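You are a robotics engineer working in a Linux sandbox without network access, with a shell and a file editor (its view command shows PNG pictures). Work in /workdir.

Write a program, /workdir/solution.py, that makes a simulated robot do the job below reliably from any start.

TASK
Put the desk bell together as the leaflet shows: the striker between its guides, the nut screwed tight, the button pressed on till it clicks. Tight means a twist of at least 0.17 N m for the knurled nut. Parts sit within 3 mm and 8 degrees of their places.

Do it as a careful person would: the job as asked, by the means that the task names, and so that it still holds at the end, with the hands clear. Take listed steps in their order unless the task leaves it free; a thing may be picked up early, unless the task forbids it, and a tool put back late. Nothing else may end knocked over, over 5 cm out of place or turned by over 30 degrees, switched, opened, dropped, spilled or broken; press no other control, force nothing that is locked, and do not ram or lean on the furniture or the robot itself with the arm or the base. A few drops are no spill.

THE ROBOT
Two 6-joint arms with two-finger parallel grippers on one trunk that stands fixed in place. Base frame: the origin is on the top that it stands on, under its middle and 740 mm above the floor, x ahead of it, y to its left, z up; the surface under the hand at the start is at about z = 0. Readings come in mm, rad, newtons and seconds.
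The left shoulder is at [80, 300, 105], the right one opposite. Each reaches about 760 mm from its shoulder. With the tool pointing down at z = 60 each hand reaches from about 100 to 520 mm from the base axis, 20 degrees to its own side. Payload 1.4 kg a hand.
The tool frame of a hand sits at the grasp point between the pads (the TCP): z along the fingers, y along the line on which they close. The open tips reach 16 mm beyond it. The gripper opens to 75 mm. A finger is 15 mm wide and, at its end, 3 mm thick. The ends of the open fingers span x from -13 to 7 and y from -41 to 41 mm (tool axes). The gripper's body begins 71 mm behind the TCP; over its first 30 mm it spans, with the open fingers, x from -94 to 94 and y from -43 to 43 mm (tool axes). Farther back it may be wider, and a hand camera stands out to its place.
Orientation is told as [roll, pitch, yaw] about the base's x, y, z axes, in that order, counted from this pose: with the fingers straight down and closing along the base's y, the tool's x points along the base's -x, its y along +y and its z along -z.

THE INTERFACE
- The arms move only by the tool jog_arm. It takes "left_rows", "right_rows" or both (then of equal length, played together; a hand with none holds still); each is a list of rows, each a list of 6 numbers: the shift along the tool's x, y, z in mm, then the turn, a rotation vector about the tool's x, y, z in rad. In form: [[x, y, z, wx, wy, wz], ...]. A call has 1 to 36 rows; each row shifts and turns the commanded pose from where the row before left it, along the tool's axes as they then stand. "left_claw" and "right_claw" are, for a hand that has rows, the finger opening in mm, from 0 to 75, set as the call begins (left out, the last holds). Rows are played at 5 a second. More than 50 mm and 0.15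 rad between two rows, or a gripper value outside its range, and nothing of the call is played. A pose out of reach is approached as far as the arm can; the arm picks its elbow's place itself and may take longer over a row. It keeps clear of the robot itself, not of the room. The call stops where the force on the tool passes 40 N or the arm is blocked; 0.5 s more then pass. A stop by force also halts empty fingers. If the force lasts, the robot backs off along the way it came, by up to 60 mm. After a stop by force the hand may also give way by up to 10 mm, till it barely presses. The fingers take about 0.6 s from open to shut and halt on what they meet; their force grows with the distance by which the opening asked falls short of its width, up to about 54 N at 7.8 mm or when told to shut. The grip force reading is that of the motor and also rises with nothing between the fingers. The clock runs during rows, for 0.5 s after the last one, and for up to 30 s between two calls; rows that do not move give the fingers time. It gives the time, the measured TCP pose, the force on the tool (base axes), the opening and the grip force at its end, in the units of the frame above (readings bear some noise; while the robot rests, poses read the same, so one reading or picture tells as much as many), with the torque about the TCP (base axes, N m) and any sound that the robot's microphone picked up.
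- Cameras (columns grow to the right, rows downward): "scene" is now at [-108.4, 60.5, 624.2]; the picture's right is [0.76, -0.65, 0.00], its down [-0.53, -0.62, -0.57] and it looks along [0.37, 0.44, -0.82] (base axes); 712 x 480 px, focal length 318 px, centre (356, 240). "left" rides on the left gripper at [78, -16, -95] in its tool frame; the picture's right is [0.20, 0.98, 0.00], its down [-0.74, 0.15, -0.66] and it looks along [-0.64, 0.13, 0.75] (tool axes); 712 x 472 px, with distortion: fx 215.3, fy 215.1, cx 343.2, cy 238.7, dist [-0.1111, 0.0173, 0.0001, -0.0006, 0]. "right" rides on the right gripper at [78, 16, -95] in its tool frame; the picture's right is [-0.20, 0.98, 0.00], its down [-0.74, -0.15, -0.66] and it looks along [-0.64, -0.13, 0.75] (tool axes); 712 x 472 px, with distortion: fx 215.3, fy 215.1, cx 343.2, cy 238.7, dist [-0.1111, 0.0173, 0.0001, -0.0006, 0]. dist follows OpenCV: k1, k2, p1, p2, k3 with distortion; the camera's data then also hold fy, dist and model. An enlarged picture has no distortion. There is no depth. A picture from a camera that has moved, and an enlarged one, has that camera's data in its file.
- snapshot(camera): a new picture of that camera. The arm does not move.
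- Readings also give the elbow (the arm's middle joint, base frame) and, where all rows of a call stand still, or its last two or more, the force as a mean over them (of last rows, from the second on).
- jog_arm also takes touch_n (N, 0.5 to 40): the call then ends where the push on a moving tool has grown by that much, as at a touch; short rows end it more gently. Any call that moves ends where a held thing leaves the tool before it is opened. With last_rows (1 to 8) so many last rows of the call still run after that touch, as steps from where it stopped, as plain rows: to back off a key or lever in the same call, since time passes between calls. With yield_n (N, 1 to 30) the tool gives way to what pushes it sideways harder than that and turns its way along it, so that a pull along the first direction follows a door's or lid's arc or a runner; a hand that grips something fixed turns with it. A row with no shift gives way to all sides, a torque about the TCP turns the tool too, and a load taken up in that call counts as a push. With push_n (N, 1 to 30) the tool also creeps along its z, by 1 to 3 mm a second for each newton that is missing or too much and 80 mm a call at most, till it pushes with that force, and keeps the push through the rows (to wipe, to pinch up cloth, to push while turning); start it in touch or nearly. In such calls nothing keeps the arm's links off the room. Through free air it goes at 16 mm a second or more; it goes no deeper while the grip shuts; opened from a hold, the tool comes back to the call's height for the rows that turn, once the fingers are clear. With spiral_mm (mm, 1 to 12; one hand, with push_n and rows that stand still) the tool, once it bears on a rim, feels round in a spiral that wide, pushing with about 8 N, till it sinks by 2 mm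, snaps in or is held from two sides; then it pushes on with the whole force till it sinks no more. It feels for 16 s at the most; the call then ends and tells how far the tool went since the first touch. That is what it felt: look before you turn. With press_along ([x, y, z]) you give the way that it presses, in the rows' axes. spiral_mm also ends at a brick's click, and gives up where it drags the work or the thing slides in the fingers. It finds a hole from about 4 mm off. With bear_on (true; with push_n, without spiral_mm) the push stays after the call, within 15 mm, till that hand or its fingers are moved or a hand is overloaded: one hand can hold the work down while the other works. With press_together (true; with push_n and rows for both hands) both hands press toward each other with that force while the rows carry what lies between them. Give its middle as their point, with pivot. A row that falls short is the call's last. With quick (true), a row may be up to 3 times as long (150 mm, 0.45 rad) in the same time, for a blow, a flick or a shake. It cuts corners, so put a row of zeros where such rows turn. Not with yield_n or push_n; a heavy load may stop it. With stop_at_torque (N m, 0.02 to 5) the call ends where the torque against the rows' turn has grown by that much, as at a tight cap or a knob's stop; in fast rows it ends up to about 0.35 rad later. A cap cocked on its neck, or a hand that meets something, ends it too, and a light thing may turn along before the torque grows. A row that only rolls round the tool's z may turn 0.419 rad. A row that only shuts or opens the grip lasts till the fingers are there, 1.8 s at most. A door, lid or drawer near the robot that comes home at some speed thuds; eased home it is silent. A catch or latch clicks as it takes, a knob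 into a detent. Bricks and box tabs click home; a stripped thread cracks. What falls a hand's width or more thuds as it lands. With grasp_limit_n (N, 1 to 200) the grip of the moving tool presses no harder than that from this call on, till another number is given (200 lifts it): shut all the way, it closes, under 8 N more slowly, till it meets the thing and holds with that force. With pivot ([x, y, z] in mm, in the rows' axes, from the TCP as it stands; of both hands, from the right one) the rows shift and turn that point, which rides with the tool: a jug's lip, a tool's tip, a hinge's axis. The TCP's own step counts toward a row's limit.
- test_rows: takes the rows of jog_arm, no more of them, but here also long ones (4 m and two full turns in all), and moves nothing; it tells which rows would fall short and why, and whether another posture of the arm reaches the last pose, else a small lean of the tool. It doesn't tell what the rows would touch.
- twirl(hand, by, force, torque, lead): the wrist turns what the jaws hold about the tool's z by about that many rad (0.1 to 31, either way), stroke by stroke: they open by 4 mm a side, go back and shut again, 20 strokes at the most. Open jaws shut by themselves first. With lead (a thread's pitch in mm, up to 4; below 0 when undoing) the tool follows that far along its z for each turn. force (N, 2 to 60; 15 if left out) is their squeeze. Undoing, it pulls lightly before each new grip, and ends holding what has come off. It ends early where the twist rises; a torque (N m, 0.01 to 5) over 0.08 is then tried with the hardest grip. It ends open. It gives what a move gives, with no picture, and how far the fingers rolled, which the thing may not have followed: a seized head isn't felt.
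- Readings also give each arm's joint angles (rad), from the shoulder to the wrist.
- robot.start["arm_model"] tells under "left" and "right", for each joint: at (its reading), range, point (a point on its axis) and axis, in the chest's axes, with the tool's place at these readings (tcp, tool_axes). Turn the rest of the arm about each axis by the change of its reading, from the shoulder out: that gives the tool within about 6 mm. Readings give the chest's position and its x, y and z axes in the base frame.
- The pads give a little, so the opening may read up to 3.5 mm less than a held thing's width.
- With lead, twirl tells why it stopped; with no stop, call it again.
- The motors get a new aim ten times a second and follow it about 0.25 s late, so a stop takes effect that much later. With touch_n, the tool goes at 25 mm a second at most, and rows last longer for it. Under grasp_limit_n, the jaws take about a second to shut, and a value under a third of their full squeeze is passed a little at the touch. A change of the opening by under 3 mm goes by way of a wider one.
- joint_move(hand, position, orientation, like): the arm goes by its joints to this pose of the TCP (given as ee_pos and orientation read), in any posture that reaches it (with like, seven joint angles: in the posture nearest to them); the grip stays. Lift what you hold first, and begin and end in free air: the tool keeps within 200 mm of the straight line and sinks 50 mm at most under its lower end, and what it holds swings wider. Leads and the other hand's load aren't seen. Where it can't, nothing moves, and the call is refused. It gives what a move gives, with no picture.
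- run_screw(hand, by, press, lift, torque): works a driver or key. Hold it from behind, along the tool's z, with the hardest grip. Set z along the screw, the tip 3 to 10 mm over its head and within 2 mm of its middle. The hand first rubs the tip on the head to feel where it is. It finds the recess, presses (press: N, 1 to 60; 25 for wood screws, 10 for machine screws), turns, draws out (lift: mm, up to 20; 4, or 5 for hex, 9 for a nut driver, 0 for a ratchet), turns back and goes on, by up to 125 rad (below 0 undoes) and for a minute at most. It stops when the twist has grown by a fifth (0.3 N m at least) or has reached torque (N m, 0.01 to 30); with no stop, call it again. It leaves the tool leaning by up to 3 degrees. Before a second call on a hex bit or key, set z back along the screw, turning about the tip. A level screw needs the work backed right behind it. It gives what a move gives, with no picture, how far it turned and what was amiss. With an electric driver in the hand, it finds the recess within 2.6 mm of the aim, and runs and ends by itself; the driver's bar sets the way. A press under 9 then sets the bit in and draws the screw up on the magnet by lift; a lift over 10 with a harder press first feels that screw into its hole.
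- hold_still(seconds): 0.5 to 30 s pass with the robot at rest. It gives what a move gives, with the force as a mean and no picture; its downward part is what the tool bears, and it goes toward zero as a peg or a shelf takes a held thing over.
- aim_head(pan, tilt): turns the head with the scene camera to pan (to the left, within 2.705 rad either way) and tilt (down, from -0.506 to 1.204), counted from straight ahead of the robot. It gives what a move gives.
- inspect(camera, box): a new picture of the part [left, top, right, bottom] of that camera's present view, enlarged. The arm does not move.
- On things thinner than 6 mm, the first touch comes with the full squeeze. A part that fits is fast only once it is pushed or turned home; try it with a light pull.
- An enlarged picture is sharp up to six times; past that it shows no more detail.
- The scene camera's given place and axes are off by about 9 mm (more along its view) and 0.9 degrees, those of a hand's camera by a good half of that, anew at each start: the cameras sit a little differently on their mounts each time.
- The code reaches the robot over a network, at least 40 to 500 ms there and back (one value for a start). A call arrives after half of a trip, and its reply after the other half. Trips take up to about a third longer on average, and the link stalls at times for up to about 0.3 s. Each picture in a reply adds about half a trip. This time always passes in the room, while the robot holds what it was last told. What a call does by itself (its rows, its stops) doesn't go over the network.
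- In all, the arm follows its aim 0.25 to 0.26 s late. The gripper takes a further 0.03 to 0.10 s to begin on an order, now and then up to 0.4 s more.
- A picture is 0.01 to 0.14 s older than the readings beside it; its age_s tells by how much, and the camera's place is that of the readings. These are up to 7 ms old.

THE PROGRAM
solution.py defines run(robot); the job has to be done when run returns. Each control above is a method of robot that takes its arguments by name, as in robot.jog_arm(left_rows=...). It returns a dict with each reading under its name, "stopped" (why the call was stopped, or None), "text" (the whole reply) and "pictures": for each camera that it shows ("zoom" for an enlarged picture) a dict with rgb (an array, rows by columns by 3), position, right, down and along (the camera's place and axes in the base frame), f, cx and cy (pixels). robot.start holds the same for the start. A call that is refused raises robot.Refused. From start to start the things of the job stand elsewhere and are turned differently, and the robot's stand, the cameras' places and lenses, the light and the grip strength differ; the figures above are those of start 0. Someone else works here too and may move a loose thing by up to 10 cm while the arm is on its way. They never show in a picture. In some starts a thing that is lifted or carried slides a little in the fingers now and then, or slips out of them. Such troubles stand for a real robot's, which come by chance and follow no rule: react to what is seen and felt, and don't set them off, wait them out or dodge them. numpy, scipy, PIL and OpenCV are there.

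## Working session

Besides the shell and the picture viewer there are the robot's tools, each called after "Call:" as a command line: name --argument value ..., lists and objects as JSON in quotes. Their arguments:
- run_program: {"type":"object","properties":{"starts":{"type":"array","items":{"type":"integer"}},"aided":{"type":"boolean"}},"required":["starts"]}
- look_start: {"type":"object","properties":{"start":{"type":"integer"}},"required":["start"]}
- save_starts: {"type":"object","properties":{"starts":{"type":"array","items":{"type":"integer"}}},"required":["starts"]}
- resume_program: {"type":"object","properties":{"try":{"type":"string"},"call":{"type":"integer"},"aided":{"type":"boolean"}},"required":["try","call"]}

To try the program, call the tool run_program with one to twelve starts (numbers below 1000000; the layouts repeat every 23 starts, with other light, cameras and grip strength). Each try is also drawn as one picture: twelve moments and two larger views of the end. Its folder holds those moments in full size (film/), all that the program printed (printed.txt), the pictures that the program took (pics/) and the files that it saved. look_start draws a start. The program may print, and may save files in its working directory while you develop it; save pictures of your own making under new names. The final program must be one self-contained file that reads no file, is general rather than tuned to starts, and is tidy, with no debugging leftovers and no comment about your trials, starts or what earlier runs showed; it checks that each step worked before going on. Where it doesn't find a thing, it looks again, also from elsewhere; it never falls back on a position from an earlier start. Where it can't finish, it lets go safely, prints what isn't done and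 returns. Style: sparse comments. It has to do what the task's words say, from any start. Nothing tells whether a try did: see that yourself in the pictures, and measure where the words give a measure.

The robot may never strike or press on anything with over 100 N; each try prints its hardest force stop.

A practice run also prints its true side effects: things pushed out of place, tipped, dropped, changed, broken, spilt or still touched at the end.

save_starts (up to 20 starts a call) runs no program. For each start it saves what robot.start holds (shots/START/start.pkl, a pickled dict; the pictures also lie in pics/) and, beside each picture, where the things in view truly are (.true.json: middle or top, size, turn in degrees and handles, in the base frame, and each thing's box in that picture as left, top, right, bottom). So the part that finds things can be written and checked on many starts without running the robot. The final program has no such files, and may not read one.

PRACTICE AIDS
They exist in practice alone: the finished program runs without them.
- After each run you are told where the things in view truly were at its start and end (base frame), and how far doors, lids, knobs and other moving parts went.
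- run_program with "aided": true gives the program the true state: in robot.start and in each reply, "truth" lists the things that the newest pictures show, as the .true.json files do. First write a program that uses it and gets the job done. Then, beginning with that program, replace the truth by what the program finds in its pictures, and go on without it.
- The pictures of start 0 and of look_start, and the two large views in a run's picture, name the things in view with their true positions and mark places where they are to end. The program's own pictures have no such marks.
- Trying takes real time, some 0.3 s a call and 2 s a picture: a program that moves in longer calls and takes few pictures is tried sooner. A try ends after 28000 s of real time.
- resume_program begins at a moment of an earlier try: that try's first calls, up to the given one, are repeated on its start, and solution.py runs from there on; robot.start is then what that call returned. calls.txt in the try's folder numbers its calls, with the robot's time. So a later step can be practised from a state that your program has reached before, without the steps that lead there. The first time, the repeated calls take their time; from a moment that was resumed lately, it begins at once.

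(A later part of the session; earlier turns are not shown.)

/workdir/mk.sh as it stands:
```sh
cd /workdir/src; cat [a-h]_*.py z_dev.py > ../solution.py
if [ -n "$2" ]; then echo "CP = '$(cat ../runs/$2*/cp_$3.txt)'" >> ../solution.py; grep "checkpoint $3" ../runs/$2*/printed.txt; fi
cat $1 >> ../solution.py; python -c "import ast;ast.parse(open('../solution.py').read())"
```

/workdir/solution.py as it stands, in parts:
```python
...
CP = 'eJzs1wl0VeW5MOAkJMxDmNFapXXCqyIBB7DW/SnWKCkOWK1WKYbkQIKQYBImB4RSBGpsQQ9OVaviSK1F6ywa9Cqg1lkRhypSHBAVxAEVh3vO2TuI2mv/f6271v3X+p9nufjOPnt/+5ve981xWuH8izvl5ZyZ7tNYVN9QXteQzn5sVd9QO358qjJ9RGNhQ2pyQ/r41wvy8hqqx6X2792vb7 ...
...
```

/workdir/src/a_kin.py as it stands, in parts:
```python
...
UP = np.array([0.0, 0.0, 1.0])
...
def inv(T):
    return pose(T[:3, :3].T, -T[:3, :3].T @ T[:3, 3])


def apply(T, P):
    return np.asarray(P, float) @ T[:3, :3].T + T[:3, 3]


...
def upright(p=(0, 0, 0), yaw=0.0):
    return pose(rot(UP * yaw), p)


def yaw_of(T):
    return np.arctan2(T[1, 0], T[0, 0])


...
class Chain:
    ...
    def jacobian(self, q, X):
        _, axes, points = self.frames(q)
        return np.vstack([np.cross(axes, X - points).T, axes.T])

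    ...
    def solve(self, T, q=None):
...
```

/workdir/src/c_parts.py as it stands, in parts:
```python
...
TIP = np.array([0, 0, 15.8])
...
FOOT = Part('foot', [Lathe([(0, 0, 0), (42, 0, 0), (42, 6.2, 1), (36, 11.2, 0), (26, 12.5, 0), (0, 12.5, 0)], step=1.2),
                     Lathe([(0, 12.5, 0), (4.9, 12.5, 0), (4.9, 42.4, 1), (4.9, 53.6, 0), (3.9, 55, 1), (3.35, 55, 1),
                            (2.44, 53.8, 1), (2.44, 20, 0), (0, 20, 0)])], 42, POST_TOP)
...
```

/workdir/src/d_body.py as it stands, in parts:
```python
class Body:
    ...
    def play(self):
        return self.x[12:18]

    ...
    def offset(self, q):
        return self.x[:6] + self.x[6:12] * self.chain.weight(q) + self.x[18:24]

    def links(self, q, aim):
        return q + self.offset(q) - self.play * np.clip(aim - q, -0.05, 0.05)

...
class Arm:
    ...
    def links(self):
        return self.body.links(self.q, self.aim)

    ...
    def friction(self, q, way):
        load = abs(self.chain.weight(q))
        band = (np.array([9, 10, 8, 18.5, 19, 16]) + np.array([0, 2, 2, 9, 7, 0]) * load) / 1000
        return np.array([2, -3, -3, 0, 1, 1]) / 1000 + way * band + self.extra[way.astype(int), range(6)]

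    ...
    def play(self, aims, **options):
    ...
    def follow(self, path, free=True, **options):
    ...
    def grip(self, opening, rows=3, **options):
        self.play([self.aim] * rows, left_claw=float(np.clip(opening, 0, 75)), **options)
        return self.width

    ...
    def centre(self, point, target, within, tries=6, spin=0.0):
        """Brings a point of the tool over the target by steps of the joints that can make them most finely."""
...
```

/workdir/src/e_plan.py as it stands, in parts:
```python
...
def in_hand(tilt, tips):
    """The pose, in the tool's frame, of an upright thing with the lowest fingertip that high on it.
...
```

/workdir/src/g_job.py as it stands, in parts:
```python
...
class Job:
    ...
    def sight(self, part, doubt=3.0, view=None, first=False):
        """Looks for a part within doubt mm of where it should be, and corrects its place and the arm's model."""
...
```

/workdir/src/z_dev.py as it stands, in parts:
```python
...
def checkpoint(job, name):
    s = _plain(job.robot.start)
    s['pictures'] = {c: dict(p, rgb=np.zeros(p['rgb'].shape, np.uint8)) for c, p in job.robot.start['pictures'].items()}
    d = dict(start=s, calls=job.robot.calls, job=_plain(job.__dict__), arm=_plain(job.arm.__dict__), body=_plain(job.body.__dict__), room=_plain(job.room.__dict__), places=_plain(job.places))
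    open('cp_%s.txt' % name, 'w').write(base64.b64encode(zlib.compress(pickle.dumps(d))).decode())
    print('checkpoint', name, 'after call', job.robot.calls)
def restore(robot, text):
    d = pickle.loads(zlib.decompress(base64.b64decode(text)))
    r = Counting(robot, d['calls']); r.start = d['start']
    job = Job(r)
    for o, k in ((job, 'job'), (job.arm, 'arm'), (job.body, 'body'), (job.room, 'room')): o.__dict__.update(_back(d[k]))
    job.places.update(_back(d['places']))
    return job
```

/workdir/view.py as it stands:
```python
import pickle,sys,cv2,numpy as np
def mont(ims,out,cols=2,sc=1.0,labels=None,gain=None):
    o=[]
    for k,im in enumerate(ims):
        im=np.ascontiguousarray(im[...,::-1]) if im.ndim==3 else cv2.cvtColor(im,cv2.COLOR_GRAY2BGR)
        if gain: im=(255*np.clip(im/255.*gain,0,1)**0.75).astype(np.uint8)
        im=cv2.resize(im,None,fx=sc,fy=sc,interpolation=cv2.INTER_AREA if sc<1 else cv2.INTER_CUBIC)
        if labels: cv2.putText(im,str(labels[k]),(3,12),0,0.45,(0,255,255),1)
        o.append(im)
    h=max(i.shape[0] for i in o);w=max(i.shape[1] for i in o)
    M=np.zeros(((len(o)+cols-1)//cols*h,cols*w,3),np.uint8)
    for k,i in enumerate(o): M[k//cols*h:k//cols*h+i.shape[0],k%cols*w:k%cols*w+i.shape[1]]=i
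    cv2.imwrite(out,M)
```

```bash
cd /workdir && cat > src/t3.py <<'EOF'
KP = np.array([65, 65, 70, 10, 10, 10.])
REC = []
def truth(job):
    r = job.robot.snapshot(camera='left')
    return {t['name'].split()[-1]: (t['centre'], t['yaw']) for t in r['truth'] if t['name'].split()[-1] in ('foot', 'nut', 'gong')}, r
def rec(job, tag):
    arm = job.arm
    r = arm.reply
    W = np.r_[r['left_wrist_force'], r['left_ft_torque']]
    print(tag, 'J6 %.3f' % arm.q[5], 'lag', np.round((arm.aim - arm.q) * 1000), 'W', W, 'z %.1f' % apply(arm.tool, TIP)[2], r['stopped'], [l for l in arm.heard.split('\n') if 'sound' in l or 'hear' in l], truth(job)[0])
def run(robot):
    job = restore(robot, CP)
    arm = job.arm
    job.held = None
    print(truth(job)[1]['truth'])
    rec(job, 'start')
    arm.grip(0, 6, grasp_limit_n=35)
    rec(job, 'grip')
    A, F = arm.tool, upright(job.places[FOOT][:3, 3])
    X = F[:3, 3] + 50 * UP
    def extra(links, force):
        J = arm.chain.jacobian(links, X); J[:3] /= 1000
        return J.T @ np.array([0, 0, -force, 0, 0, 0]) / KP
    base = arm.aim
    arm.play([base + extra(arm.links, 20) * s for s in (0.3, 0.7, 1)])
    rec(job, 'push')
    for k in range(1, 18):
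        path = [job.chain.solve(F @ upright(yaw=-0.2 * (k - s)) @ inv(F) @ A) for s in (0.75, 0.5, 0.25, 0)]
        way = np.sign(path[-1] - path[0]) * (abs(path[-1] - path[0]) > 0.002)
        aims = [p - arm.body.offset(p) + arm.friction(p, way) + extra(p, 20) for p in path]
        arm.play(aims)
        rec(job, 'turn %d' % k)
        if abs(arm.reply['left_ft_torque'][2]) > 0.5:
            break
    arm.play([arm.q] * 2)
    rec(job, 'relax')
    arm.grip(40, 3)
    rec(job, 'open')
EOF
sh mk.sh t3.py 016 s6
```

```text
checkpoint s6 after call 248
```

Call:
resume_program --try "016_start0" --call 248 --aided true

```text
start 0: the program ran to its end; ended at 447 s after 44 calls; force stops 0; side effects: none; picture: runs/018_start0/film.png
truly, at the start (base frame, mm): bell foot middle [376.0, 316.0, 28.0], turned -31.0 degrees; bell striker middle [333.0, 417.0, 8.0], turned 178.0 degrees; bell spacer middle [422.0, 439.0, 11.0], turned 176.0 degrees; fibre washer middle [515.0, 464.0, 16.0], turned -131.0 degrees; bell gong middle [199.0, 180.0, 14.0], turned 120.0 degrees; bell plunger middle [581.0, 539.0, 36.0], turned -131.0 degrees; knurled nut middle [257.0, 392.0, 5.0], turned -163.0 degrees; bell button middle [155.0, 297.0, 6.0], turned 129.0 degrees; bell leaflet middle [563.0, 111.0, 133.0], turned -135.0 degrees; bell parts board middle [548.0, 502.0, 13.0], turned -131.0 degrees
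truly, at the end (base frame, mm): bell foot middle [381.0, 308.0, 28.0], turned -88.0 degrees; bell gong middle [381.0, 308.0, 31.0], turned 129.0 degrees; knurled nut middle [381.0, 308.0, 50.0], turned 141.0 degrees; bell button middle [155.0, 297.0, 6.0], turned 129.0 degrees; bell leaflet middle [563.0, 111.0, 133.0], turned -135.0 degrees; bell parts board middle [548.0, 502.0, 13.0], turned -131.0 degrees
08.0, 50.0], -115.0)}
turn 9 J6 0.110 lag [  13.   89.   60. -105.    9.  -28.] W [-3.2   0.1  21.1   0.09 -0.11  0.17] z 41.7 None [] {'foot': ([381.0, 308.0, 27.0], -87.0), 'gong': ([381.0, 308.0, 31.0], 169.0), 'nut': ([381.0, 308.0, 50.0], -127.0)}
turn 10 J6 -0.064 lag [ 12.  73.  87. -89.  -7. -30.] W [ 3.6   1.   24.4   0.04 -0.21  0.16] z 40.8 None [] {'foot': ([381.0, 308.0, 27.0], -88.0), 'gong': ([381.0, 308.0, 31.0], 164.0), 'nut': ([381.0, 308.0, 50.0], -138.0)}
turn 11 J6 -0.241 lag [ 11.  57.  74. -94. -19. -31.] W [ 2.3  -0.1  20.3  -0.06 -0.17  0.16] z 42.1 None [] {'foot': ([381.0, 308.0, 27.0], -88.0), 'gong': ([381.0, 308.0, 31.0], 159.0), 'nut': ([381.0, 308.0, 50.0], -150.0)}
turn 12 J6 -0.416 lag [ 11.  57.  75. -88. -32. -35.] W [ 1.5   1.3  20.7  -0.04 -0.17  0.13] z 42.1 None [] {'foot': ([381.0, 308.0, 27.0], -88.0), 'gong': ([381.0, 307.0, 31.0], 155.0), 'nut': ([381.0, 308.0, 49.0], -161.0)}
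turn 13 J6 -0.600 lag [ 10.  59.  75. -78. -45. -31.] W [ 3.3   1.2  20.8  -0.15  0.08  0.18] z 42.3 None [] {'foot': ([381.0, 308.0, 27.0], -88.0), 'gong': ([381.0, 308.0, 31.0], 149.0), 'nut': ([381.0, 308.0, 49.0], -173.0)}
turn 14 J6 -0.782 lag [ 11.  55.  81. -71. -55. -32.] W [ 2.4  -0.5  21.6  -0.06  0.    0.17] z 42.3 None [] {'foot': ([381.0, 308.0, 27.0], -88.0), 'gong': ([381.0, 308.0, 31.0], 144.0), 'nut': ([381.0, 308.0, 49.0], 175.0)}
turn 15 J6 -0.967 lag [ 11.  55.  83. -58. -63. -33.] W [ 3.1   0.6  20.4  -0.08  0.01  0.18] z 42.2 None [] {'foot': ([381.0, 308.0, 27.0], -88.0), 'gong': ([381.0, 308.0, 31.0], 139.0), 'nut': ([381.0, 308.0, 49.0], 164.0)}
turn 16 J6 -1.151 lag [ 11.  55.  85. -43. -70. -38.] W [ 2.   -0.2  20.3  -0.03 -0.2   0.13] z 42.3 None [] {'foot': ([381.0, 308.0, 27.0], -88.0), 'gong': ([381.0, 308.0, 31.0], 133.0), 'nut': ([381.0, 308.0, 49.0], 153.0)}
turn 17 J6 -1.355 lag [ 10.  55.  84. -28. -73. -27.] W [ 2.4  -1.1  20.9  -0.07 -0.04  0.12] z 41.6 None [] {'foot': ([381.0, 308.0, 27.0], -88.0), 'gong': ([381.0, 308.0, 31.0], 129.0), 'nut': ([381.0, 308.0, 49.0], 141.0)}
relax J6 -1.365 lag [ 1.  5.  2. -2. -5. 10.] W [-3.2   0.    1.9   0.05 -0.1  -0.04] z 43.5 None [] {'foot': ([381.0, 308.0, 28.0], -88.0), 'gong': ([381.0, 308.0, 31.0], 129.0), 'nut': ([381.0, 308.0, 49.0], 140.0)}
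open J6 -1.364 lag [ 1.  4.  4. -6. -4.  8.] W [-1.8   0.4  -0.1   0.04 -0.02 -0.04] z 43.6 None [] {'foot': ([381.0, 308.0, 28.0], -88.0), 'gong': ([381.0, 308.0, 31.0], 129.0), 'nut': ([381.0, 308.0, 50.0], 141.0)}
```

```bash
cd /workdir && cat runs/018*/printed.txt | cut -c1-1200
```

```text
[{'name': 'bell foot', 'centre': [381.0, 308.0, 28.0], 'size': [84.0, 84.0, 55.0], 'yaw': -87.0, 'tilt': 0, 'foot_top_z': [0.0, 55.0]}, {'name': 'bell gong', 'centre': [381.0, 307.0, 31.0], 'size': [58.0, 58.0, 28.0], 'yaw': -142.0, 'tilt': 0, 'foot_top_z': [17.0, 45.0]}, {'name': 'bell plunger', 'centre': [581.0, 540.0, 36.0], 'size': [9.0, 9.0, 55.0], 'yaw': -131.0, 'tilt': 0, 'foot_top_z': [8.0, 63.0]}, {'name': 'knurled nut', 'centre': [381.0, 308.0, 50.0], 'size': [25.0, 24.0, 10.0], 'yaw': -24.0, 'tilt': 0, 'foot_top_z': [45.0, 55.0]}, {'name': 'bell button', 'centre': [155.0, 297.0, 6.0], 'size': [16.0, 16.0, 12.0], 'yaw': 129.0, 'tilt': 0, 'foot_top_z': [0.0, 12.0]}, {'name': 'bell leaflet', 'centre': [563.0, 111.0, 133.0], 'size': [420.0, 193.0, 265.0], 'yaw': -135.0, 'tilt': 0, 'foot_top_z': [0.0, 265.0]}, {'name': 'bell parts board', 'centre': [548.0, 502.0, 13.0], 'size': [150.0, 60.0, 26.0], 'yaw': -131.0, 'tilt': 0, 'foot_top_z': [0.0, 26.0]}]
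start J6 1.774 lag [ 1. -4. -1. -3. -0. -9.] W [-3.2  -0.7  -1.4   0.03 -0.01  0.07] z 44.8 None [] {'foot': ([381.0, 308.0, 28.0], -87.0), 'gong': ([381.0, 307.0, 31.0], -142.0), 'nut': ([381.0, 308.0, 50.0], -24.0)}
grip J6 1.771 lag [ 1. -3. -1. -2.  1. -6.] W [-3.   -0.4   0.8  -0.02 -0.06  0.01] z 45.0 None [] {'foot': ([381.0, 308.0, 28.0], -87.0), 'gong': ([381.0, 307.0, 32.0], -142.0), 'nut': ([381.0, 308.0, 50.0], -24.0)}
push J6 1.771 lag [ 2. 86. 70.  9. 74. -6.] W [ 1.3   1.2  18.4   0.03  0.02  0.04] z 43.4 None [] {'foot': ([381.0, 308.0, 27.0], -87.0), 'gong': ([381.0, 308.0, 31.0], -142.0), 'nut': ([381.0, 308.0, 50.0], -24.0)}
turn 1 J6 1.577 lag [  1.  95.  62.  -2.  73. -21.] W [-2.4  -0.3  19.9   0.05 -0.15  0.07] z 42.3 None [] {'foot': ([381.0, 308.0, 27.0], -87.0), 'gong': ([381.0, 307.0, 31.0], -143.0), 'nut': ([381.0, 308.0, 50.0], -35.0)}
turn 2 J6 1.379 lag [  8.  92.  63. -19.  76. -19.] W [-3.1   0.2  21.    0.13 -0.23  0.11] z 42.1 None [] {'foot': ([381.0, 308.0, 27.0], -87.0), 'gong': ([381.0, 307.0, 31.0], -144.0), 'nut': ([381.0, 308.0, 50.0], -47.0)}
turn 3 J6 1.192 lag [  9.  89.  65. -37.  72. -23.] W [-3.1   0.7  20.1   0.04 -0.25  0.1 ] z 42.2 None [] {'foot': ([381.0, 308.0, 27.0], -87.0), 'gong': ([381.0, 308.0, 31.0], -146.0), 'nut': ([381.0, 308.0, 50.0], -58.0)}
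turn 4 J6 1.009 lag [ 11.  90.  61. -48.  69. -27.] W [-2.7  -0.1  20.6   0.1  -0.14  0.13] z 42.0 None [] {'foot': ([381.0, 308.0, 27.0], -87.0), 'gong': ([380.0, 308.0, 31.0], -151.0), 'nut': ([381.0, 308.0, 50.0], -69.0)}
turn 5 J6 0.820 lag [ 11.  89.  62. -61.  60. -23.] W [-3.9   0.8  21.3   0.03 -0.19  0.15] z 41.9 None [] {'foot': ([381.0, 308.0, 27.0], -87.0), 'gong': ([380.0, 308.0, 31.0], -161.0), 'nut': ([381.0, 308.0, 50.0], -81.0)}
turn 6 J6 0.647 lag [ 14.  87.  64. -74.  49. -31.] W [-2.3   0.   20.9   0.11 -0.12  0.14] z 42.2 None [] {'foot': ([381.0, 308.0, 27.0], -87.0), 'gong': ([381.0, 308.0, 31.0], -171.0), 'nut': ([381.0, 308.0, 50.0], -92.0)}
turn 7 J6 0.467 lag [ 13.  90.  60. -78.  37. -30.] W [-1.4   0.9  20.3   0.08  0.01  0.19] z 41.9 None [] {'foot': ([381.0, 308.0, 27.0], -87.0), 'gong': ([381.0, 308.0, 31.0], 179.0), 'nut': ([381.0, 308.0, 50.0], -104.0)}
turn 8 J6 0.289 lag [ 13.  88.  63. -84.  23. -30.] W [-3.1  -0.1  20.3   0.16 -0.09  0.19] z 41.9 None [] {'foot': ([381.0, 308.0, 27.0], -87.0), 'gong': ([381.0, 308.0, 31.0], 174.0), 'nut': ([381.0, 308.0, 50.0], -115.0)}
turn 9 J6 0.110 lag [  13.   89.   60. -105.    9.  -28.] W [-3.2   0.1  21.1   0.09 -0.11  0.17] z 41.7 None [] {'foot': ([381.0, 308.0, 27.0], -87.0), 'gong': ([381.0, 308.0, 31.0], 169.0), 'nut': ([381.0, 308.0, 50.0], -127.0)}
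turn 10 J6 -0.064 lag [ 12.  73.  87. -89.  -7. -30.] W [ 3.6   1.   24.4   0.04 -0.21  0.16] z 40.8 None [] {'foot': ([381.0, 308.0, 27.0], -88.0), 'gong': ([381.0, 308.0, 31.0], 164.0), 'nut': ([381.0, 308.0, 50.0], -138.0)}
turn 11 J6 -0.241 lag [ 11.  57.  74. -94. -19. -31.] W [ 2.3  -0.1  20.3  -0.06 -0.17  0.16] z 42.1 None [] {'foot': ([381.0, 308.0, 27.0], -88.0), 'gong': ([381.0, 308.0, 31.0], 159.0), 'nut': ([381.0, 308.0, 50.0], -150.0)}
turn 12 J6 -0.416 lag [ 11.  57.  75. -88. -32. -35.] W [ 1.5   1.3  20.7  -0.04 -0.17  0.13] z 42.1 None [] {'foot': ([381.0, 308.0, 27.0], -88.0), 'gong': ([381.0, 307.0, 31.0], 155.0), 'nut': ([381.0, 308.0, 49.0], -161.0)}
turn 13 J6 -0.600 lag [ 10.  59.  75. -78. -45. -31.] W [ 3.3   1.2  20.8  -0.15  0.08  0.18] z 42.3 None [] {'foot': ([381.0, 308.0, 27.0], -88.0), 'gong': ([381.0, 308.0, 31.0], 149.0), 'nut': ([381.0, 308.0, 49.0], -173.0)}
turn 14 J6 -0.782 lag [ 11.  55.  81. -71. -55. -32.] W [ 2.4  -0.5  21.6  -0.06  0.    0.17] z 42.3 None [] {'foot': ([381.0, 308.0, 27.0], -88.0), 'gong': ([381.0, 308.0, 31.0], 144.0), 'nut': ([381.0, 308.0, 49.0], 175.0)}
turn 15 J6 -0.967 lag [ 11.  55.  83. -58. -63. -33.] W [ 3.1   0.6  20.4  -0.08  0.01  0.18] z 42.2 None [] {'foot': ([381.0, 308.0, 27.0], -88.0), 'gong': ([381.0, 308.0, 31.0], 139.0), 'nut': ([381.0, 308.0, 49.0], 164.0)}
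turn 16 J6 -1.151 lag [ 11.  55.  85. -43. -70. -38.] W [ 2.   -0.2  20.3  -0.03 -0.2   0.13] z 42.3 None [] {'foot': ([381.0, 308.0, 27.0], -88.0), 'gong': ([381.0, 308.0, 31.0], 133.0), 'nut': ([381.0, 308.0, 49.0], 153.0)}
turn 17 J6 -1.355 lag [ 10.  55.  84. -28. -73. -27.] W [ 2.4  -1.1  20.9  -0.07 -0.04  0.12] z 41.6 None [] {'foot': ([381.0, 308.0, 27.0], -88.0), 'gong': ([381.0, 308.0, 31.0], 129.0), 'nut': ([381.0, 308.0, 49.0], 141.0)}
relax J6 -1.365 lag [ 1.  5.  2. -2. -5. 10.] W [-3.2   0.    1.9   0.05 -0.1  -0.04] z 43.5 None [] {'foot': ([381.0, 308.0, 28.0], -88.0), 'gong': ([381.0, 308.0, 31.0], 129.0), 'nut': ([381.0, 308.0, 49.0], 140.0)}
open J6 -1.364 lag [ 1.  4.  4. -6. -4.  8.] W [-1.8   0.4  -0.1   0.04 -0.02 -0.04] z 43.6 None [] {'foot': ([381.0, 308.0, 28.0], -88.0), 'gong': ([381.0, 308.0, 31.0], 129.0), 'nut': ([381.0, 308.0, 50.0], 141.0)}
```

```bash
cd /workdir && cat > src/t3.py <<'EOF'
KP = np.array([65, 65, 70, 10, 10, 10.])
REC = []
def truth(job):
    r = job.robot.snapshot(camera='left')
    return {t['name'].split()[-1]: (t['centre'][2], t['yaw']) for t in r['truth'] if t['name'].split()[-1] in ('foot', 'nut', 'gong')}, r
def rec(job, tag):
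    arm = job.arm
    r = arm.reply
    W = np.r_[r['left_wrist_force'], r['left_ft_torque']]
    print(tag, 'J6 %.3f' % arm.q[5], 'lag', np.round((arm.aim - arm.q) * 1000), 'W', W, 'z %.1f' % apply(arm.tool, TIP)[2], r['stopped'], [l for l in arm.heard.split('\n') if ':' not in l or 'sound' in l or 'hear' in l], truth(job)[0])
def arc(job, angle, drop, rate=0.125, start=None):
    arm = job.arm
    A, F = arm.tool if start is None else start, upright(job.places[FOOT][:3, 3])
    n = max(3, int(abs(angle) / rate) + 3)
    v = np.minimum(np.minimum(np.arange(n) + 0.5, n - 0.5 - np.arange(n)) / 2.5, 1)
    return [job.chain.solve(F @ upright(-UP * drop * s, angle * s) @ inv(F) @ A) for s in np.cumsum(v) / v.sum()]
def run(robot):
    job = restore(robot, CP)
    arm = job.arm
    job.held = None
    G = in_hand(0, 1.5)
    for stroke, (push, step, n) in enumerate([(8, 0.4, 8), (25, 0.12, 28)]):
        arm.grip(0, 6, grasp_limit_n=45)
        rec(job, 'grip')
        A, F = arm.tool, upright(job.places[FOOT][:3, 3])
        X = F[:3, 3] + 50 * UP
        def extra(links, force):
            J = arm.chain.jacobian(links, X); J[:3] /= 1000
            return J.T @ np.array([0, 0, -force, 0, 0, 0]) / KP
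        base = arm.aim
        arm.play([base + extra(arm.links, push) * s for s in (0.3, 0.7, 1)])
        rec(job, 'push')
        for k in range(1, n + 1):
            path = [job.chain.solve(F @ upright(yaw=-step * (k - s)) @ inv(F) @ A) for s in (0.75, 0.5, 0.25, 0)]
            way = np.sign(path[-1] - path[0]) * (abs(path[-1] - path[0]) > 0.002)
            aims = [p - arm.body.offset(p) + arm.friction(p, way) + extra(p, push) for p in path]
            arm.play(aims)
            rec(job, 'turn %d' % k)
            if abs(arm.reply['left_ft_torque'][2]) > 1.2:
                break
        arm.play([arm.q] * 2)
        rec(job, 'relax')
        arm.grip(37, 2)
        rec(job, 'open')
        if stroke == 0:
            job.sight(FOOT, 5)
            target = job.places[FOOT][:3, 3] + 44.8 * UP
            ideal = upright(target, yaw_of(arm.tool @ G)) @ inv(G)
            arm.follow(arc(job, 1.75 - arm.links[5], 0, start=ideal))
            job.sight(FOOT, 5)
            target = job.places[FOOT][:3, 3] + 44.8 * UP
            arm.centre(G[:3, 3], target, 0.7, 3)
            checkpoint(job, 'last')
EOF
sh mk.sh t3.py 016 s6
```

```text
checkpoint s6 after call 248
```

Call:
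resume_program --try "016_start0" --call 248 --aided true

```text
start 0: the program ran to its end; ended at 495 s after 94 calls; force stops 0; side effects: none; picture: runs/019_start0/film.png
truly, at the start (base frame, mm): bell foot middle [376.0, 316.0, 28.0], turned -31.0 degrees; bell striker middle [333.0, 417.0, 8.0], turned 178.0 degrees; bell spacer middle [422.0, 439.0, 11.0], turned 176.0 degrees; fibre washer middle [515.0, 464.0, 16.0], turned -131.0 degrees; bell gong middle [199.0, 180.0, 14.0], turned 120.0 degrees; bell plunger middle [581.0, 539.0, 36.0], turned -131.0 degrees; knurled nut middle [257.0, 392.0, 5.0], turned -163.0 degrees; bell button middle [155.0, 297.0, 6.0], turned 129.0 degrees; bell leaflet middle [563.0, 111.0, 133.0], turned -135.0 degrees; bell parts board middle [548.0, 502.0, 13.0], turned -131.0 degrees
truly, at the end (base frame, mm): bell foot middle [380.0, 308.0, 28.0], turned -93.0 degrees; bell gong middle [381.0, 308.0, 31.0], turned 171.0 degrees; knurled nut middle [380.0, 308.0, 49.0], turned -16.0 degrees; bell button middle [155.0, 297.0, 6.0], turned 129.0 degrees; bell parts board middle [548.0, 502.0, 13.0], turned -131.0 degrees; bell leaflet middle [563.0, 111.0, 133.0], turned -135.0 degrees
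, 'nut': (49.0, 60.0)}
turn 17 J6 -0.280 lag [  4.  72.  87. -86. -26. -39.] W [ 3.4   0.3  23.8   0.25 -0.06  0.21] z 40.7 None [] {'foot': (27.0, -90.0), 'gong': (30.0, -179.0), 'nut': (49.0, 53.0)}
turn 18 J6 -0.387 lag [   4.   75.   84. -106.  -36.  -41.] W [ 2.9  -2.   24.    0.28 -0.14  0.23] z 40.8 None [] {'foot': (27.0, -90.0), 'gong': (30.0, 180.0), 'nut': (49.0, 46.0)}
turn 19 J6 -0.491 lag [   3.   75.   86. -102.  -46.  -44.] W [ 1.1   0.2  25.    0.16 -0.22  0.22] z 41.0 None [] {'foot': (27.0, -90.0), 'gong': (30.0, 178.0), 'nut': (49.0, 40.0)}
turn 20 J6 -0.604 lag [  3.  77.  81. -91. -55. -40.] W [ 3.   -0.8  25.    0.14 -0.06  0.25] z 40.4 None [] {'foot': (27.0, -91.0), 'gong': (30.0, 176.0), 'nut': (49.0, 32.0)}
turn 21 J6 -0.709 lag [  4.  72.  91. -90. -62. -45.] W [-1.   -1.5  24.2   0.31 -0.52  0.21] z 40.7 None [] {'foot': (27.0, -91.0), 'gong': (30.0, 175.0), 'nut': (49.0, 26.0)}
turn 22 J6 -0.823 lag [  3.  74.  88. -80. -70. -42.] W [ 1.6  -1.6  24.1   0.24 -0.24  0.17] z 40.2 None [] {'foot': (27.0, -91.0), 'gong': (30.0, 174.0), 'nut': (49.0, 19.0)}
turn 23 J6 -0.933 lag [  3.  76.  87. -68. -75. -43.] W [ 2.   -1.1  24.5   0.19 -0.27  0.21] z 40.1 None [] {'foot': (27.0, -91.0), 'gong': (30.0, 174.0), 'nut': (49.0, 12.0)}
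turn 24 J6 -1.046 lag [  2.  76.  88. -59. -81. -43.] W [ 2.3  -0.4  24.    0.12 -0.32  0.23] z 40.1 None [] {'foot': (27.0, -91.0), 'gong': (30.0, 173.0), 'nut': (49.0, 5.0)}
turn 25 J6 -1.169 lag [  3.  81.  85. -45. -84. -35.] W [ 3.2  -1.5  24.4   0.11 -0.14  0.23] z 40.5 None [] {'foot': (27.0, -92.0), 'gong': (30.0, 173.0), 'nut': (49.0, -2.0)}
turn 26 J6 -1.278 lag [  4.  79.  90. -36. -85. -42.] W [ 0.2  -0.8  24.2   0.1  -0.41  0.22] z 40.5 None [] {'foot': (27.0, -92.0), 'gong': (30.0, 172.0), 'nut': (49.0, -8.0)}
turn 27 J6 -1.395 lag [ -1.  80.  91. -25. -85. -42.] W [ 2.2  -1.4  24.7   0.1  -0.21  0.2 ] z 40.3 None [] {'foot': (27.0, -92.0), 'gong': (30.0, 171.0), 'nut': (49.0, -15.0)}
turn 28 J6 -1.482 lag [  3.  75.  98. -14. -87. -74.] W [ 2.5  -2.4  24.8  -0.02 -0.21  0.6 ] z 40.1 None [] {'foot': (27.0, -92.0), 'gong': (30.0, 171.0), 'nut': (49.0, -16.0)}
relax J6 -1.484 lag [-0.  4.  8. -0. -5.  2.] W [-2.8   1.    1.5  -0.07 -0.21  0.05] z 43.1 None [] {'foot': (28.0, -93.0), 'gong': (30.0, 171.0), 'nut': (49.0, -16.0)}
open J6 -1.483 lag [-2.  3. 10. -4. -6.  1.] W [-3.9   0.1  -0.3   0.04 -0.05 -0.02] z 43.3 None [] {'foot': (28.0, -93.0), 'gong': (31.0, 171.0), 'nut': (49.0, -16.0)}
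```

```bash
cd /workdir && cat runs/019*/printed.txt | cut -c1-250
```

```text
grip J6 1.770 lag [ 1. -4. -1. -3. -0. -5.] W [-3.3   0.6   0.4  -0.06 -0.07  0.05] z 44.7 None [] {'foot': (28.0, -87.0), 'gong': (31.0, -142.0), 'nut': (50.0, -24.0)}
push J6 1.772 lag [ 2. 33. 26.  3. 29. -8.] W [ 0.5  -0.2   7.5  -0.08 -0.09  0.03] z 44.4 None [] {'foot': (28.0, -87.0), 'gong': (31.0, -142.0), 'nut': (50.0, -24.0)}
turn 1 J6 1.378 lag [  7.  49.  16.  -2.  30. -19.] W [-4.6  -1.    6.1   0.01 -0.32  0.04] z 44.3 None [] {'foot': (28.0, -87.0), 'gong': (31.0, -142.0), 'nut': (50.0, -47.0)}
turn 2 J6 1.007 lag [  9.  44.  19. -15.  28. -26.] W [-4.1   0.3   6.6  -0.07 -0.39  0.05] z 43.8 None [] {'foot': (28.0, -87.0), 'gong': (31.0, -142.0), 'nut': (50.0, -69.0)}
turn 3 J6 0.647 lag [ 10.  47.  15. -21.  20. -32.] W [-3.7   0.6   6.4   0.13  0.    0.13] z 43.7 None [] {'foot': (28.0, -87.0), 'gong': (31.0, -143.0), 'nut': (50.0, -92.0)}
turn 4 J6 0.290 lag [ 11.  51.  13. -22.   9. -32.] W [-4.   -0.9   6.8   0.12  0.04  0.06] z 44.1 None [] {'foot': (28.0, -87.0), 'gong': (31.0, -145.0), 'nut': (50.0, -115.0)}
turn 5 J6 -0.062 lag [ 11.  21.  32. -42.  -0. -34.] W [-1.2  -0.2   6.7   0.16 -0.12  0.1 ] z 43.4 None [] {'foot': (28.0, -87.0), 'gong': (31.0, -147.0), 'nut': (50.0, -138.0)}
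turn 6 J6 -0.422 lag [ 10.  -0.  48. -55. -10. -30.] W [ 5.3   0.3   9.4  -0.09  0.22  0.12] z 43.3 None [] {'foot': (28.0, -87.0), 'gong': (31.0, -150.0), 'nut': (50.0, -161.0)}
turn 7 J6 -0.782 lag [ 11.   2.  48. -44. -18. -33.] W [ 3.5   0.5   9.6  -0.1   0.13  0.1 ] z 43.3 None [] {'foot': (28.0, -88.0), 'gong': (31.0, -153.0), 'nut': (49.0, 176.0)}
turn 8 J6 -1.158 lag [  9.   3.  48. -32. -25. -32.] W [ 3.2  -0.6   8.   -0.09  0.07  0.14] z 43.2 None [] {'foot': (28.0, -88.0), 'gong': (31.0, -158.0), 'nut': (49.0, 153.0)}
relax J6 -1.171 lag [ 0.  2. -1. -3. -4. 13.] W [-0.6   0.    0.   -0.04 -0.1  -0.01] z 44.0 None [] {'foot': (28.0, -88.0), 'gong': (31.0, -158.0), 'nut': (49.0, 153.0)}
open J6 -1.171 lag [ 2.  3. -1. -4. -2. 13.] W [-2.2   0.7  -0.8   0.02 -0.07 -0.03] z 44.0 None [] {'foot': (28.0, -88.0), 'gong': (31.0, -158.0), 'nut': (50.0, 153.0)}
 431.4 [1] foot 0.510 True [385.55 310.77  -0.38] -31.664 moved [ 0.15 -0.1  -0.01] sur 3.890 scale 1.001
 438.5 [2] foot 0.528 True [387.32 312.26  -0.03] -31.664 moved [1.77 1.49 0.35] sur 24.264 scale 0.999
checkpoint last after call 278
grip J6 1.564 lag [ 1. -3. -2. -3.  7.  1.] W [-2.4   0.    0.2  -0.05 -0.1  -0.05] z 46.9 None [] {'foot': (28.0, -88.0), 'gong': (31.0, -158.0), 'nut': (50.0, 153.0)}
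push J6 1.564 lag [  1.  96.  86. -12. 101.   1.] W [-1.6   1.2  24.3  -0.01 -0.15  0.01] z 41.4 None [] {'foot': (27.0, -88.0), 'gong': (31.0, -158.0), 'nut': (49.0, 153.0)}
turn 1 J6 1.472 lag [  3. 102.  81. -24.  96. -39.] W [-0.7   0.7  24.4   0.15 -0.23  0.27] z 39.6 None [] {'foot': (27.0, -88.0), 'gong': (31.0, -158.0), 'nut': (49.0, 153.0)}
turn 2 J6 1.341 lag [  9. 100.  79. -28.  95. -24.] W [-0.6   0.6  22.8   0.13 -0.2   0.12] z 39.0 None [] {'foot': (27.0, -88.0), 'gong': (31.0, -159.0), 'nut': (49.0, 149.0)}
turn 3 J6 1.220 lag [ 10. 103.  75. -34.  93. -19.] W [-2.   -0.1  23.2   0.15 -0.4   0.12] z 39.1 None [] {'foot': (27.0, -88.0), 'gong': (31.0, -159.0), 'nut': (49.0, 142.0)}
turn 4 J6 1.111 lag [  9. 103.  74. -44.  87. -24.] W [-3.1   0.1  24.6   0.09 -0.4   0.15] z 39.1 None [] {'foot': (27.0, -88.0), 'gong': (31.0, -160.0), 'nut': (49.0, 136.0)}
turn 5 J6 0.997 lag [ 10. 103.  74. -55.  83. -22.] W [-2.2   0.2  24.2   0.02 -0.36  0.13] z 39.3 None [] {'foot': (27.0, -88.0), 'gong': (31.0, -161.0), 'nut': (49.0, 129.0)}
turn 6 J6 0.888 lag [ 10. 105.  72. -63.  78. -25.] W [-3.1  -0.5  24.3   0.03 -0.29  0.15] z 39.7 None [] {'foot': (27.0, -88.0), 'gong': (31.0, -162.0), 'nut': (49.0, 124.0)}
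turn 7 J6 0.786 lag [ 12. 108.  71. -71.  73. -32.] W [-0.6   0.7  25.9   0.02 -0.12  0.21] z 40.8 None [] {'foot': (27.0, -89.0), 'gong': (31.0, -164.0), 'nut': (49.0, 119.0)}
turn 8 J6 0.676 lag [ 11. 105.  75. -82.  65. -31.] W [-0.8   1.7  25.3   0.08 -0.11  0.2 ] z 40.9 None [] {'foot': (27.0, -89.0), 'gong': (31.0, -166.0), 'nut': (49.0, 112.0)}
turn 9 J6 0.568 lag [ 10. 105.  76. -89.  55. -32.] W [-2.1   0.5  25.4   0.06 -0.19  0.22] z 40.9 None [] {'foot': (27.0, -89.0), 'gong': (31.0, -167.0), 'nut': (49.0, 105.0)}
turn 10 J6 0.458 lag [  9. 105.  76. -94.  46. -29.] W [-1.4  -0.5  25.5   0.23 -0.18  0.11] z 41.0 None [] {'foot': (27.0, -89.0), 'gong': (31.0, -168.0), 'nut': (49.0, 99.0)}
turn 11 J6 0.354 lag [   9.  107.   74. -117.   35.  -33.] W [-2.1   0.7  26.1   0.2  -0.1   0.18] z 41.1 None [] {'foot': (27.0, -89.0), 'gong': (31.0, -169.0), 'nut': (49.0, 92.0)}
turn 12 J6 0.251 lag [   9.  104.   78. -124.   25.  -36.] W [-1.1   0.3  25.4   0.27  0.08  0.21] z 41.1 None [] {'foot': (27.0, -89.0), 'gong': (31.0, -171.0), 'nut': (49.0, 86.0)}
turn 13 J6 0.148 lag [   8.   78.   75. -122.   14.  -41.] W [ 3.   -0.9  24.    0.2   0.07  0.19] z 41.7 None [] {'foot': (27.0, -89.0), 'gong': (31.0, -173.0), 'nut': (49.0, 79.0)}
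turn 14 J6 0.041 lag [   6.   79.   89. -122.    3.  -40.] W [ 4.2  -0.2  24.4   0.24 -0.05  0.24] z 40.6 None [] {'foot': (27.0, -89.0), 'gong': (31.0, -174.0), 'nut': (49.0, 73.0)}
turn 15 J6 -0.064 lag [   6.   80.   88. -121.   -5.  -41.] W [ 1.9  -1.6  26.4   0.33 -0.12  0.21] z 40.6 None [] {'foot': (27.0, -90.0), 'gong': (30.0, -176.0), 'nut': (49.0, 66.0)}
turn 16 J6 -0.174 lag [  5.  72.  86. -89. -17. -39.] W [ 3.8   0.   23.6   0.24  0.01  0.19] z 40.8 None [] {'foot': (27.0, -90.0), 'gong': (30.0, -177.0), 'nut': (49.0, 60.0)}
turn 17 J6 -0.280 lag [  4.  72.  87. -86. -26. -39.] W [ 3.4   0.3  23.8   0.25 -0.06  0.21] z 40.7 None [] {'foot': (27.0, -90.0), 'gong': (30.0, -179.0), 'nut': (49.0, 53.0)}
turn 18 J6 -0.387 lag [   4.   75.   84. -106.  -36.  -41.] W [ 2.9  -2.   24.    0.28 -0.14  0.23] z 40.8 None [] {'foot': (27.0, -90.0), 'gong': (30.0, 180.0), 'nut': (49.0, 46.0)}
turn 19 J6 -0.491 lag [   3.   75.   86. -102.  -46.  -44.] W [ 1.1   0.2  25.    0.16 -0.22  0.22] z 41.0 None [] {'foot': (27.0, -90.0), 'gong': (30.0, 178.0), 'nut': (49.0, 40.0)}
turn 20 J6 -0.604 lag [  3.  77.  81. -91. -55. -40.] W [ 3.   -0.8  25.    0.14 -0.06  0.25] z 40.4 None [] {'foot': (27.0, -91.0), 'gong': (30.0, 176.0), 'nut': (49.0, 32.0)}
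turn 21 J6 -0.709 lag [  4.  72.  91. -90. -62. -45.] W [-1.   -1.5  24.2   0.31 -0.52  0.21] z 40.7 None [] {'foot': (27.0, -91.0), 'gong': (30.0, 175.0), 'nut': (49.0, 26.0)}
turn 22 J6 -0.823 lag [  3.  74.  88. -80. -70. -42.] W [ 1.6  -1.6  24.1   0.24 -0.24  0.17] z 40.2 None [] {'foot': (27.0, -91.0), 'gong': (30.0, 174.0), 'nut': (49.0, 19.0)}
turn 23 J6 -0.933 lag [  3.  76.  87. -68. -75. -43.] W [ 2.   -1.1  24.5   0.19 -0.27  0.21] z 40.1 None [] {'foot': (27.0, -91.0), 'gong': (30.0, 174.0), 'nut': (49.0, 12.0)}
turn 24 J6 -1.046 lag [  2.  76.  88. -59. -81. -43.] W [ 2.3  -0.4  24.    0.12 -0.32  0.23] z 40.1 None [] {'foot': (27.0, -91.0), 'gong': (30.0, 173.0), 'nut': (49.0, 5.0)}
turn 25 J6 -1.169 lag [  3.  81.  85. -45. -84. -35.] W [ 3.2  -1.5  24.4   0.11 -0.14  0.23] z 40.5 None [] {'foot': (27.0, -92.0), 'gong': (30.0, 173.0), 'nut': (49.0, -2.0)}
turn 26 J6 -1.278 lag [  4.  79.  90. -36. -85. -42.] W [ 0.2  -0.8  24.2   0.1  -0.41  0.22] z 40.5 None [] {'foot': (27.0, -92.0), 'gong': (30.0, 172.0), 'nut': (49.0, -8.0)}
turn 27 J6 -1.395 lag [ -1.  80.  91. -25. -85. -42.] W [ 2.2  -1.4  24.7   0.1  -0.21  0.2 ] z 40.3 None [] {'foot': (27.0, -92.0), 'gong': (30.0, 171.0), 'nut': (49.0, -15.0)}
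turn 28 J6 -1.482 lag [  3.  75.  98. -14. -87. -74.] W [ 2.5  -2.4  24.8  -0.02 -0.21  0.6 ] z 40.1 None [] {'foot': (27.0, -92.0), 'gong': (30.0, 171.0), 'nut': (49.0, -16.0)}
relax J6 -1.484 lag [-0.  4.  8. -0. -5.  2.] W [-2.8   1.    1.5  -0.07 -0.21  0.05] z 43.1 None [] {'foot': (28.0, -93.0), 'gong': (30.0, 171.0), 'nut': (49.0, -16.0)}
open J6 -1.483 lag [-2.  3. 10. -4. -6.  1.] W [-3.9   0.1  -0.3   0.04 -0.05 -0.02] z 43.3 None [] {'foot': (28.0, -93.0), 'gong': (31.0, 171.0), 'nut': (49.0, -16.0)}
```

```bash
cd /workdir && python - <<'EOF'
s=open('src/t3.py').read()
s=s.replace("[(8, 0.4, 8), (25, 0.12, 28)]","[(30, 0.12, 32)]").replace("if stroke == 0:","if 0:").replace("> 1.2","> 2").replace("grasp_limit_n=45","grasp_limit_n=200")
s=s.replace("for k in range(1, n + 1):","for k in range(1, n + 1):\n            if k < 24: ks = 1")
s=s.replace("            arm.play(aims)\n            rec(job, 'turn %d' % k)","            arm.play(aims)\n            if k > 22: rec(job, 'turn %d' % k)")
open('src/t4.py','w').write(s)
EOF
sh mk.sh t4.py 019 last
```

```text
checkpoint last after call 278
```

Call:
resume_program --try "019_start0" --call 278 --aided true

```text
start 0: the program ran to its end; ended at 498 s after 50 calls; force stops 0; side effects: none; picture: runs/020_start0/film.png
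truly, at the start (base frame, mm): bell foot middle [376.0, 316.0, 28.0], turned -31.0 degrees; bell striker middle [333.0, 417.0, 8.0], turned 178.0 degrees; bell spacer middle [422.0, 439.0, 11.0], turned 176.0 degrees; fibre washer middle [515.0, 464.0, 16.0], turned -131.0 degrees; bell gong middle [199.0, 180.0, 14.0], turned 120.0 degrees; bell plunger middle [581.0, 539.0, 36.0], turned -131.0 degrees; knurled nut middle [257.0, 392.0, 5.0], turned -163.0 degrees; bell button middle [155.0, 297.0, 6.0], turned 129.0 degrees; bell leaflet middle [563.0, 111.0, 133.0], turned -135.0 degrees; bell parts board middle [548.0, 502.0, 13.0], turned -131.0 degrees
truly, at the end (base frame, mm): bell foot middle [380.0, 308.0, 28.0], turned -95.0 degrees; bell gong middle [381.0, 308.0, 31.0], turned 169.0 degrees; knurled nut middle [380.0, 308.0, 49.0], turned -18.0 degrees; bell button middle [155.0, 297.0, 6.0], turned 129.0 degrees; bell parts board middle [548.0, 502.0, 13.0], turned -131.0 degrees; bell leaflet middle [563.0, 111.0, 133.0], turned -135.0 degrees
grip J6 1.563 lag [ 2. -3. -2. -3.  7.  2.] W [-2.    1.2   0.4  -0.08 -0.07  0.02] z 46.8 None [] {'foot': (28.0, -88.0), 'gong': (31.0, -158.0), 'nut': (50.0, 153.0)}
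push J6 1.565 lag [  2. 120.  95. -11. 124.   1.] W [-2.4   1.3  29.4   0.   -0.26  0.  ] z 39.9 None [] {'foot': (27.0, -88.0), 'gong': (31.0, -158.0), 'nut': (49.0, 153.0)}
turn 23 J6 -0.930 lag [  2.  95. 105. -82. -93. -45.] W [ 0.5  -0.6  28.8   0.26 -0.46  0.22] z 39.4 None [] {'foot': (27.0, -91.0), 'gong': (30.0, 175.0), 'nut': (49.0, 12.0)}
turn 24 J6 -1.044 lag [   1.   92.  107.  -71. -100.  -44.] W [ 2.   -1.3  29.    0.21 -0.4   0.2 ] z 38.5 None [] {'foot': (27.0, -91.0), 'gong': (30.0, 173.0), 'nut': (49.0, 5.0)}
turn 25 J6 -1.163 lag [   1.   95.  105.  -55. -104.  -39.] W [ 3.1  -1.7  29.1   0.08 -0.13  0.22] z 38.2 None [] {'foot': (27.0, -91.0), 'gong': (30.0, 173.0), 'nut': (49.0, -3.0)}
turn 26 J6 -1.275 lag [   2.   95.  105.  -41. -107.  -43.] W [ 2.3  -1.4  27.6   0.24 -0.39  0.25] z 37.6 None [] {'foot': (27.0, -91.0), 'gong': (30.0, 172.0), 'nut': (49.0, -9.0)}
turn 27 J6 -1.385 lag [  -0.   89.  110.  -29. -107.  -50.] W [ 1.4  -1.2  28.6   0.12 -0.34  0.38] z 36.7 None [] {'foot': (27.0, -92.0), 'gong': (30.0, 172.0), 'nut': (49.0, -15.0)}
turn 28 J6 -1.468 lag [   1.   93.  110.   -7. -106.  -87.] W [ 3.9  -1.   28.2   0.01 -0.02  0.8 ] z 36.9 None [] {'foot': (27.0, -92.0), 'gong': (30.0, 171.0), 'nut': (49.0, -16.0)}
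turn 29 J6 -1.577 lag [  -1.   92.  113.    5. -103.  -99.] W [ 3.7  -1.1  28.7  -0.07 -0.12  0.83] z 36.9 None [] {'foot': (27.0, -93.0), 'gong': (30.0, 171.0), 'nut': (49.0, -17.0)}
turn 30 J6 -1.720 lag [  -3.   90.  115.   16. -101.  -79.] W [ 2.4  -1.8  28.6  -0.09 -0.1   0.64] z 36.3 None [] {'foot': (27.0, -94.0), 'gong': (30.0, 170.0), 'nut': (49.0, -17.0)}
turn 31 J6 -1.846 lag [ -3.  90. 118.  28. -96. -78.] W [ 1.1  -2.3  28.1  -0.03 -0.33  0.67] z 36.2 None [] {'foot': (27.0, -95.0), 'gong': (30.0, 169.0), 'nut': (49.0, -18.0)}
turn 32 J6 -2.019 lag [ -2.  91. 119.  67. -97. -32.] W [ 3.2   0.1  29.2  -0.27 -0.23  0.1 ] z 36.3 None [] {'foot': (27.0, -95.0), 'gong': (30.0, 169.0), 'nut': (49.0, -18.0)}
relax J6 -2.026 lag [ 1. 14. 10.  6. -5.  7.] W [-3.5   0.1   2.5  -0.04 -0.15  0.02] z 43.1 None [] {'foot': (28.0, -95.0), 'gong': (30.0, 169.0), 'nut': (49.0, -18.0)}
open J6 -2.024 lag [-1. 12. 10.  2. -8.  5.] W [-3.1   1.    0.1   0.05 -0.07 -0.01] z 42.4 None [] {'foot': (28.0, -95.0), 'gong': (31.0, 169.0), 'nut': (49.0, -18.0)}
```

```bash
cd /workdir && cat exp.py | head -80; ls runs/011_start14/pics runs/011_start19/pics
```

```text
import pickle
def run(robot):
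    A=Arm(robot); B=A.chain.base
    shots=[]
    def at(az,r,z,yaw,tilt): return tool([B[0]+r*np.cos(az),B[1]+r*np.sin(az),z],az+yaw,tilt)
    az0=-A.q[0]
    A.goto(at(az0,230,200,0,0.35))
    A.goto(at(1.75,230,200,0,0.35)); A.goto(at(1.75,340,190,0,0.35))
    robot.aim_head(pan=0.55,tilt=0.9)
    p=robot.snapshot(camera='scene')['pictures']['scene']; shots.append(('scene',A.q,A.T,p))
    for X in ([130,150,0],[330,300,0],[430,500,0]):
        u=project(p,X); k=np.linalg.norm(X-p['position'])/p['f']/0.9; W,H=356/k,240/k
        z=robot.inspect(camera='scene',box=[int(u[0]-W),int(u[1]-H),int(u[0]+W),int(u[1]+H)])['pictures']['zoom']
        shots.append(('szoom',A.q,A.T,z))
    for az,yaw,r in ((1.2,1.57,220),(0.5,0,260),(0.5,1.57,220),(-0.3,1.57,220),(-1.0,1.57,190)):
        T=at(az,r,190,yaw,0.3*(yaw==0)); T[:3,:3]=rot(np.array([np.sin(az),-np.cos(az),0])*0.25)@T[:3,:3]
        A.goto(T,left_claw=0)
        z=robot.inspect(camera='left',box=[0,0,712,472])['pictures']['zoom']
        shots.append(('hand',A.q,A.T,z))
    pickle.dump((A.log,shots),open('log.pkl','wb'))
runs/011_start14/pics:
000_left.json
000_left.png
000_right.json
000_right.png
000_scene.json
000_scene.png
006_scene.json
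006_scene.png
007_zoom.json
007_zoom.png
008_zoom.json
008_zoom.png
009_zoom.json
009_zoom.png
012_zoom.json
012_zoom.png
015_zoom.json
015_zoom.png
018_zoom.json
018_zoom.png
020_zoom.json
020_zoom.png
023_zoom.json
023_zoom.png

runs/011_start19/pics:
000_left.json
000_left.png
000_right.json
000_right.png
000_scene.json
000_scene.png
006_scene.json
006_scene.png
007_zoom.json
007_zoom.png
008_zoom.json
008_zoom.png
009_zoom.json
009_zoom.png
012_zoom.json
012_zoom.png
015_zoom.json
015_zoom.png
018_zoom.json
018_zoom.png
020_zoom.json
020_zoom.png
023_zoom.json
023_zoom.png
```

```bash
cd /workdir && python -c "
import cv2
from view import mont
fs=['006_scene','007_zoom','008_zoom','009_zoom','015_zoom','018_zoom']
mont([cv2.imread('runs/011_start19/pics/%s.png'%f)[...,::-1] for f in fs],'tmp/a.png',2,1.0,fs)"
```

```text
(no output)
```

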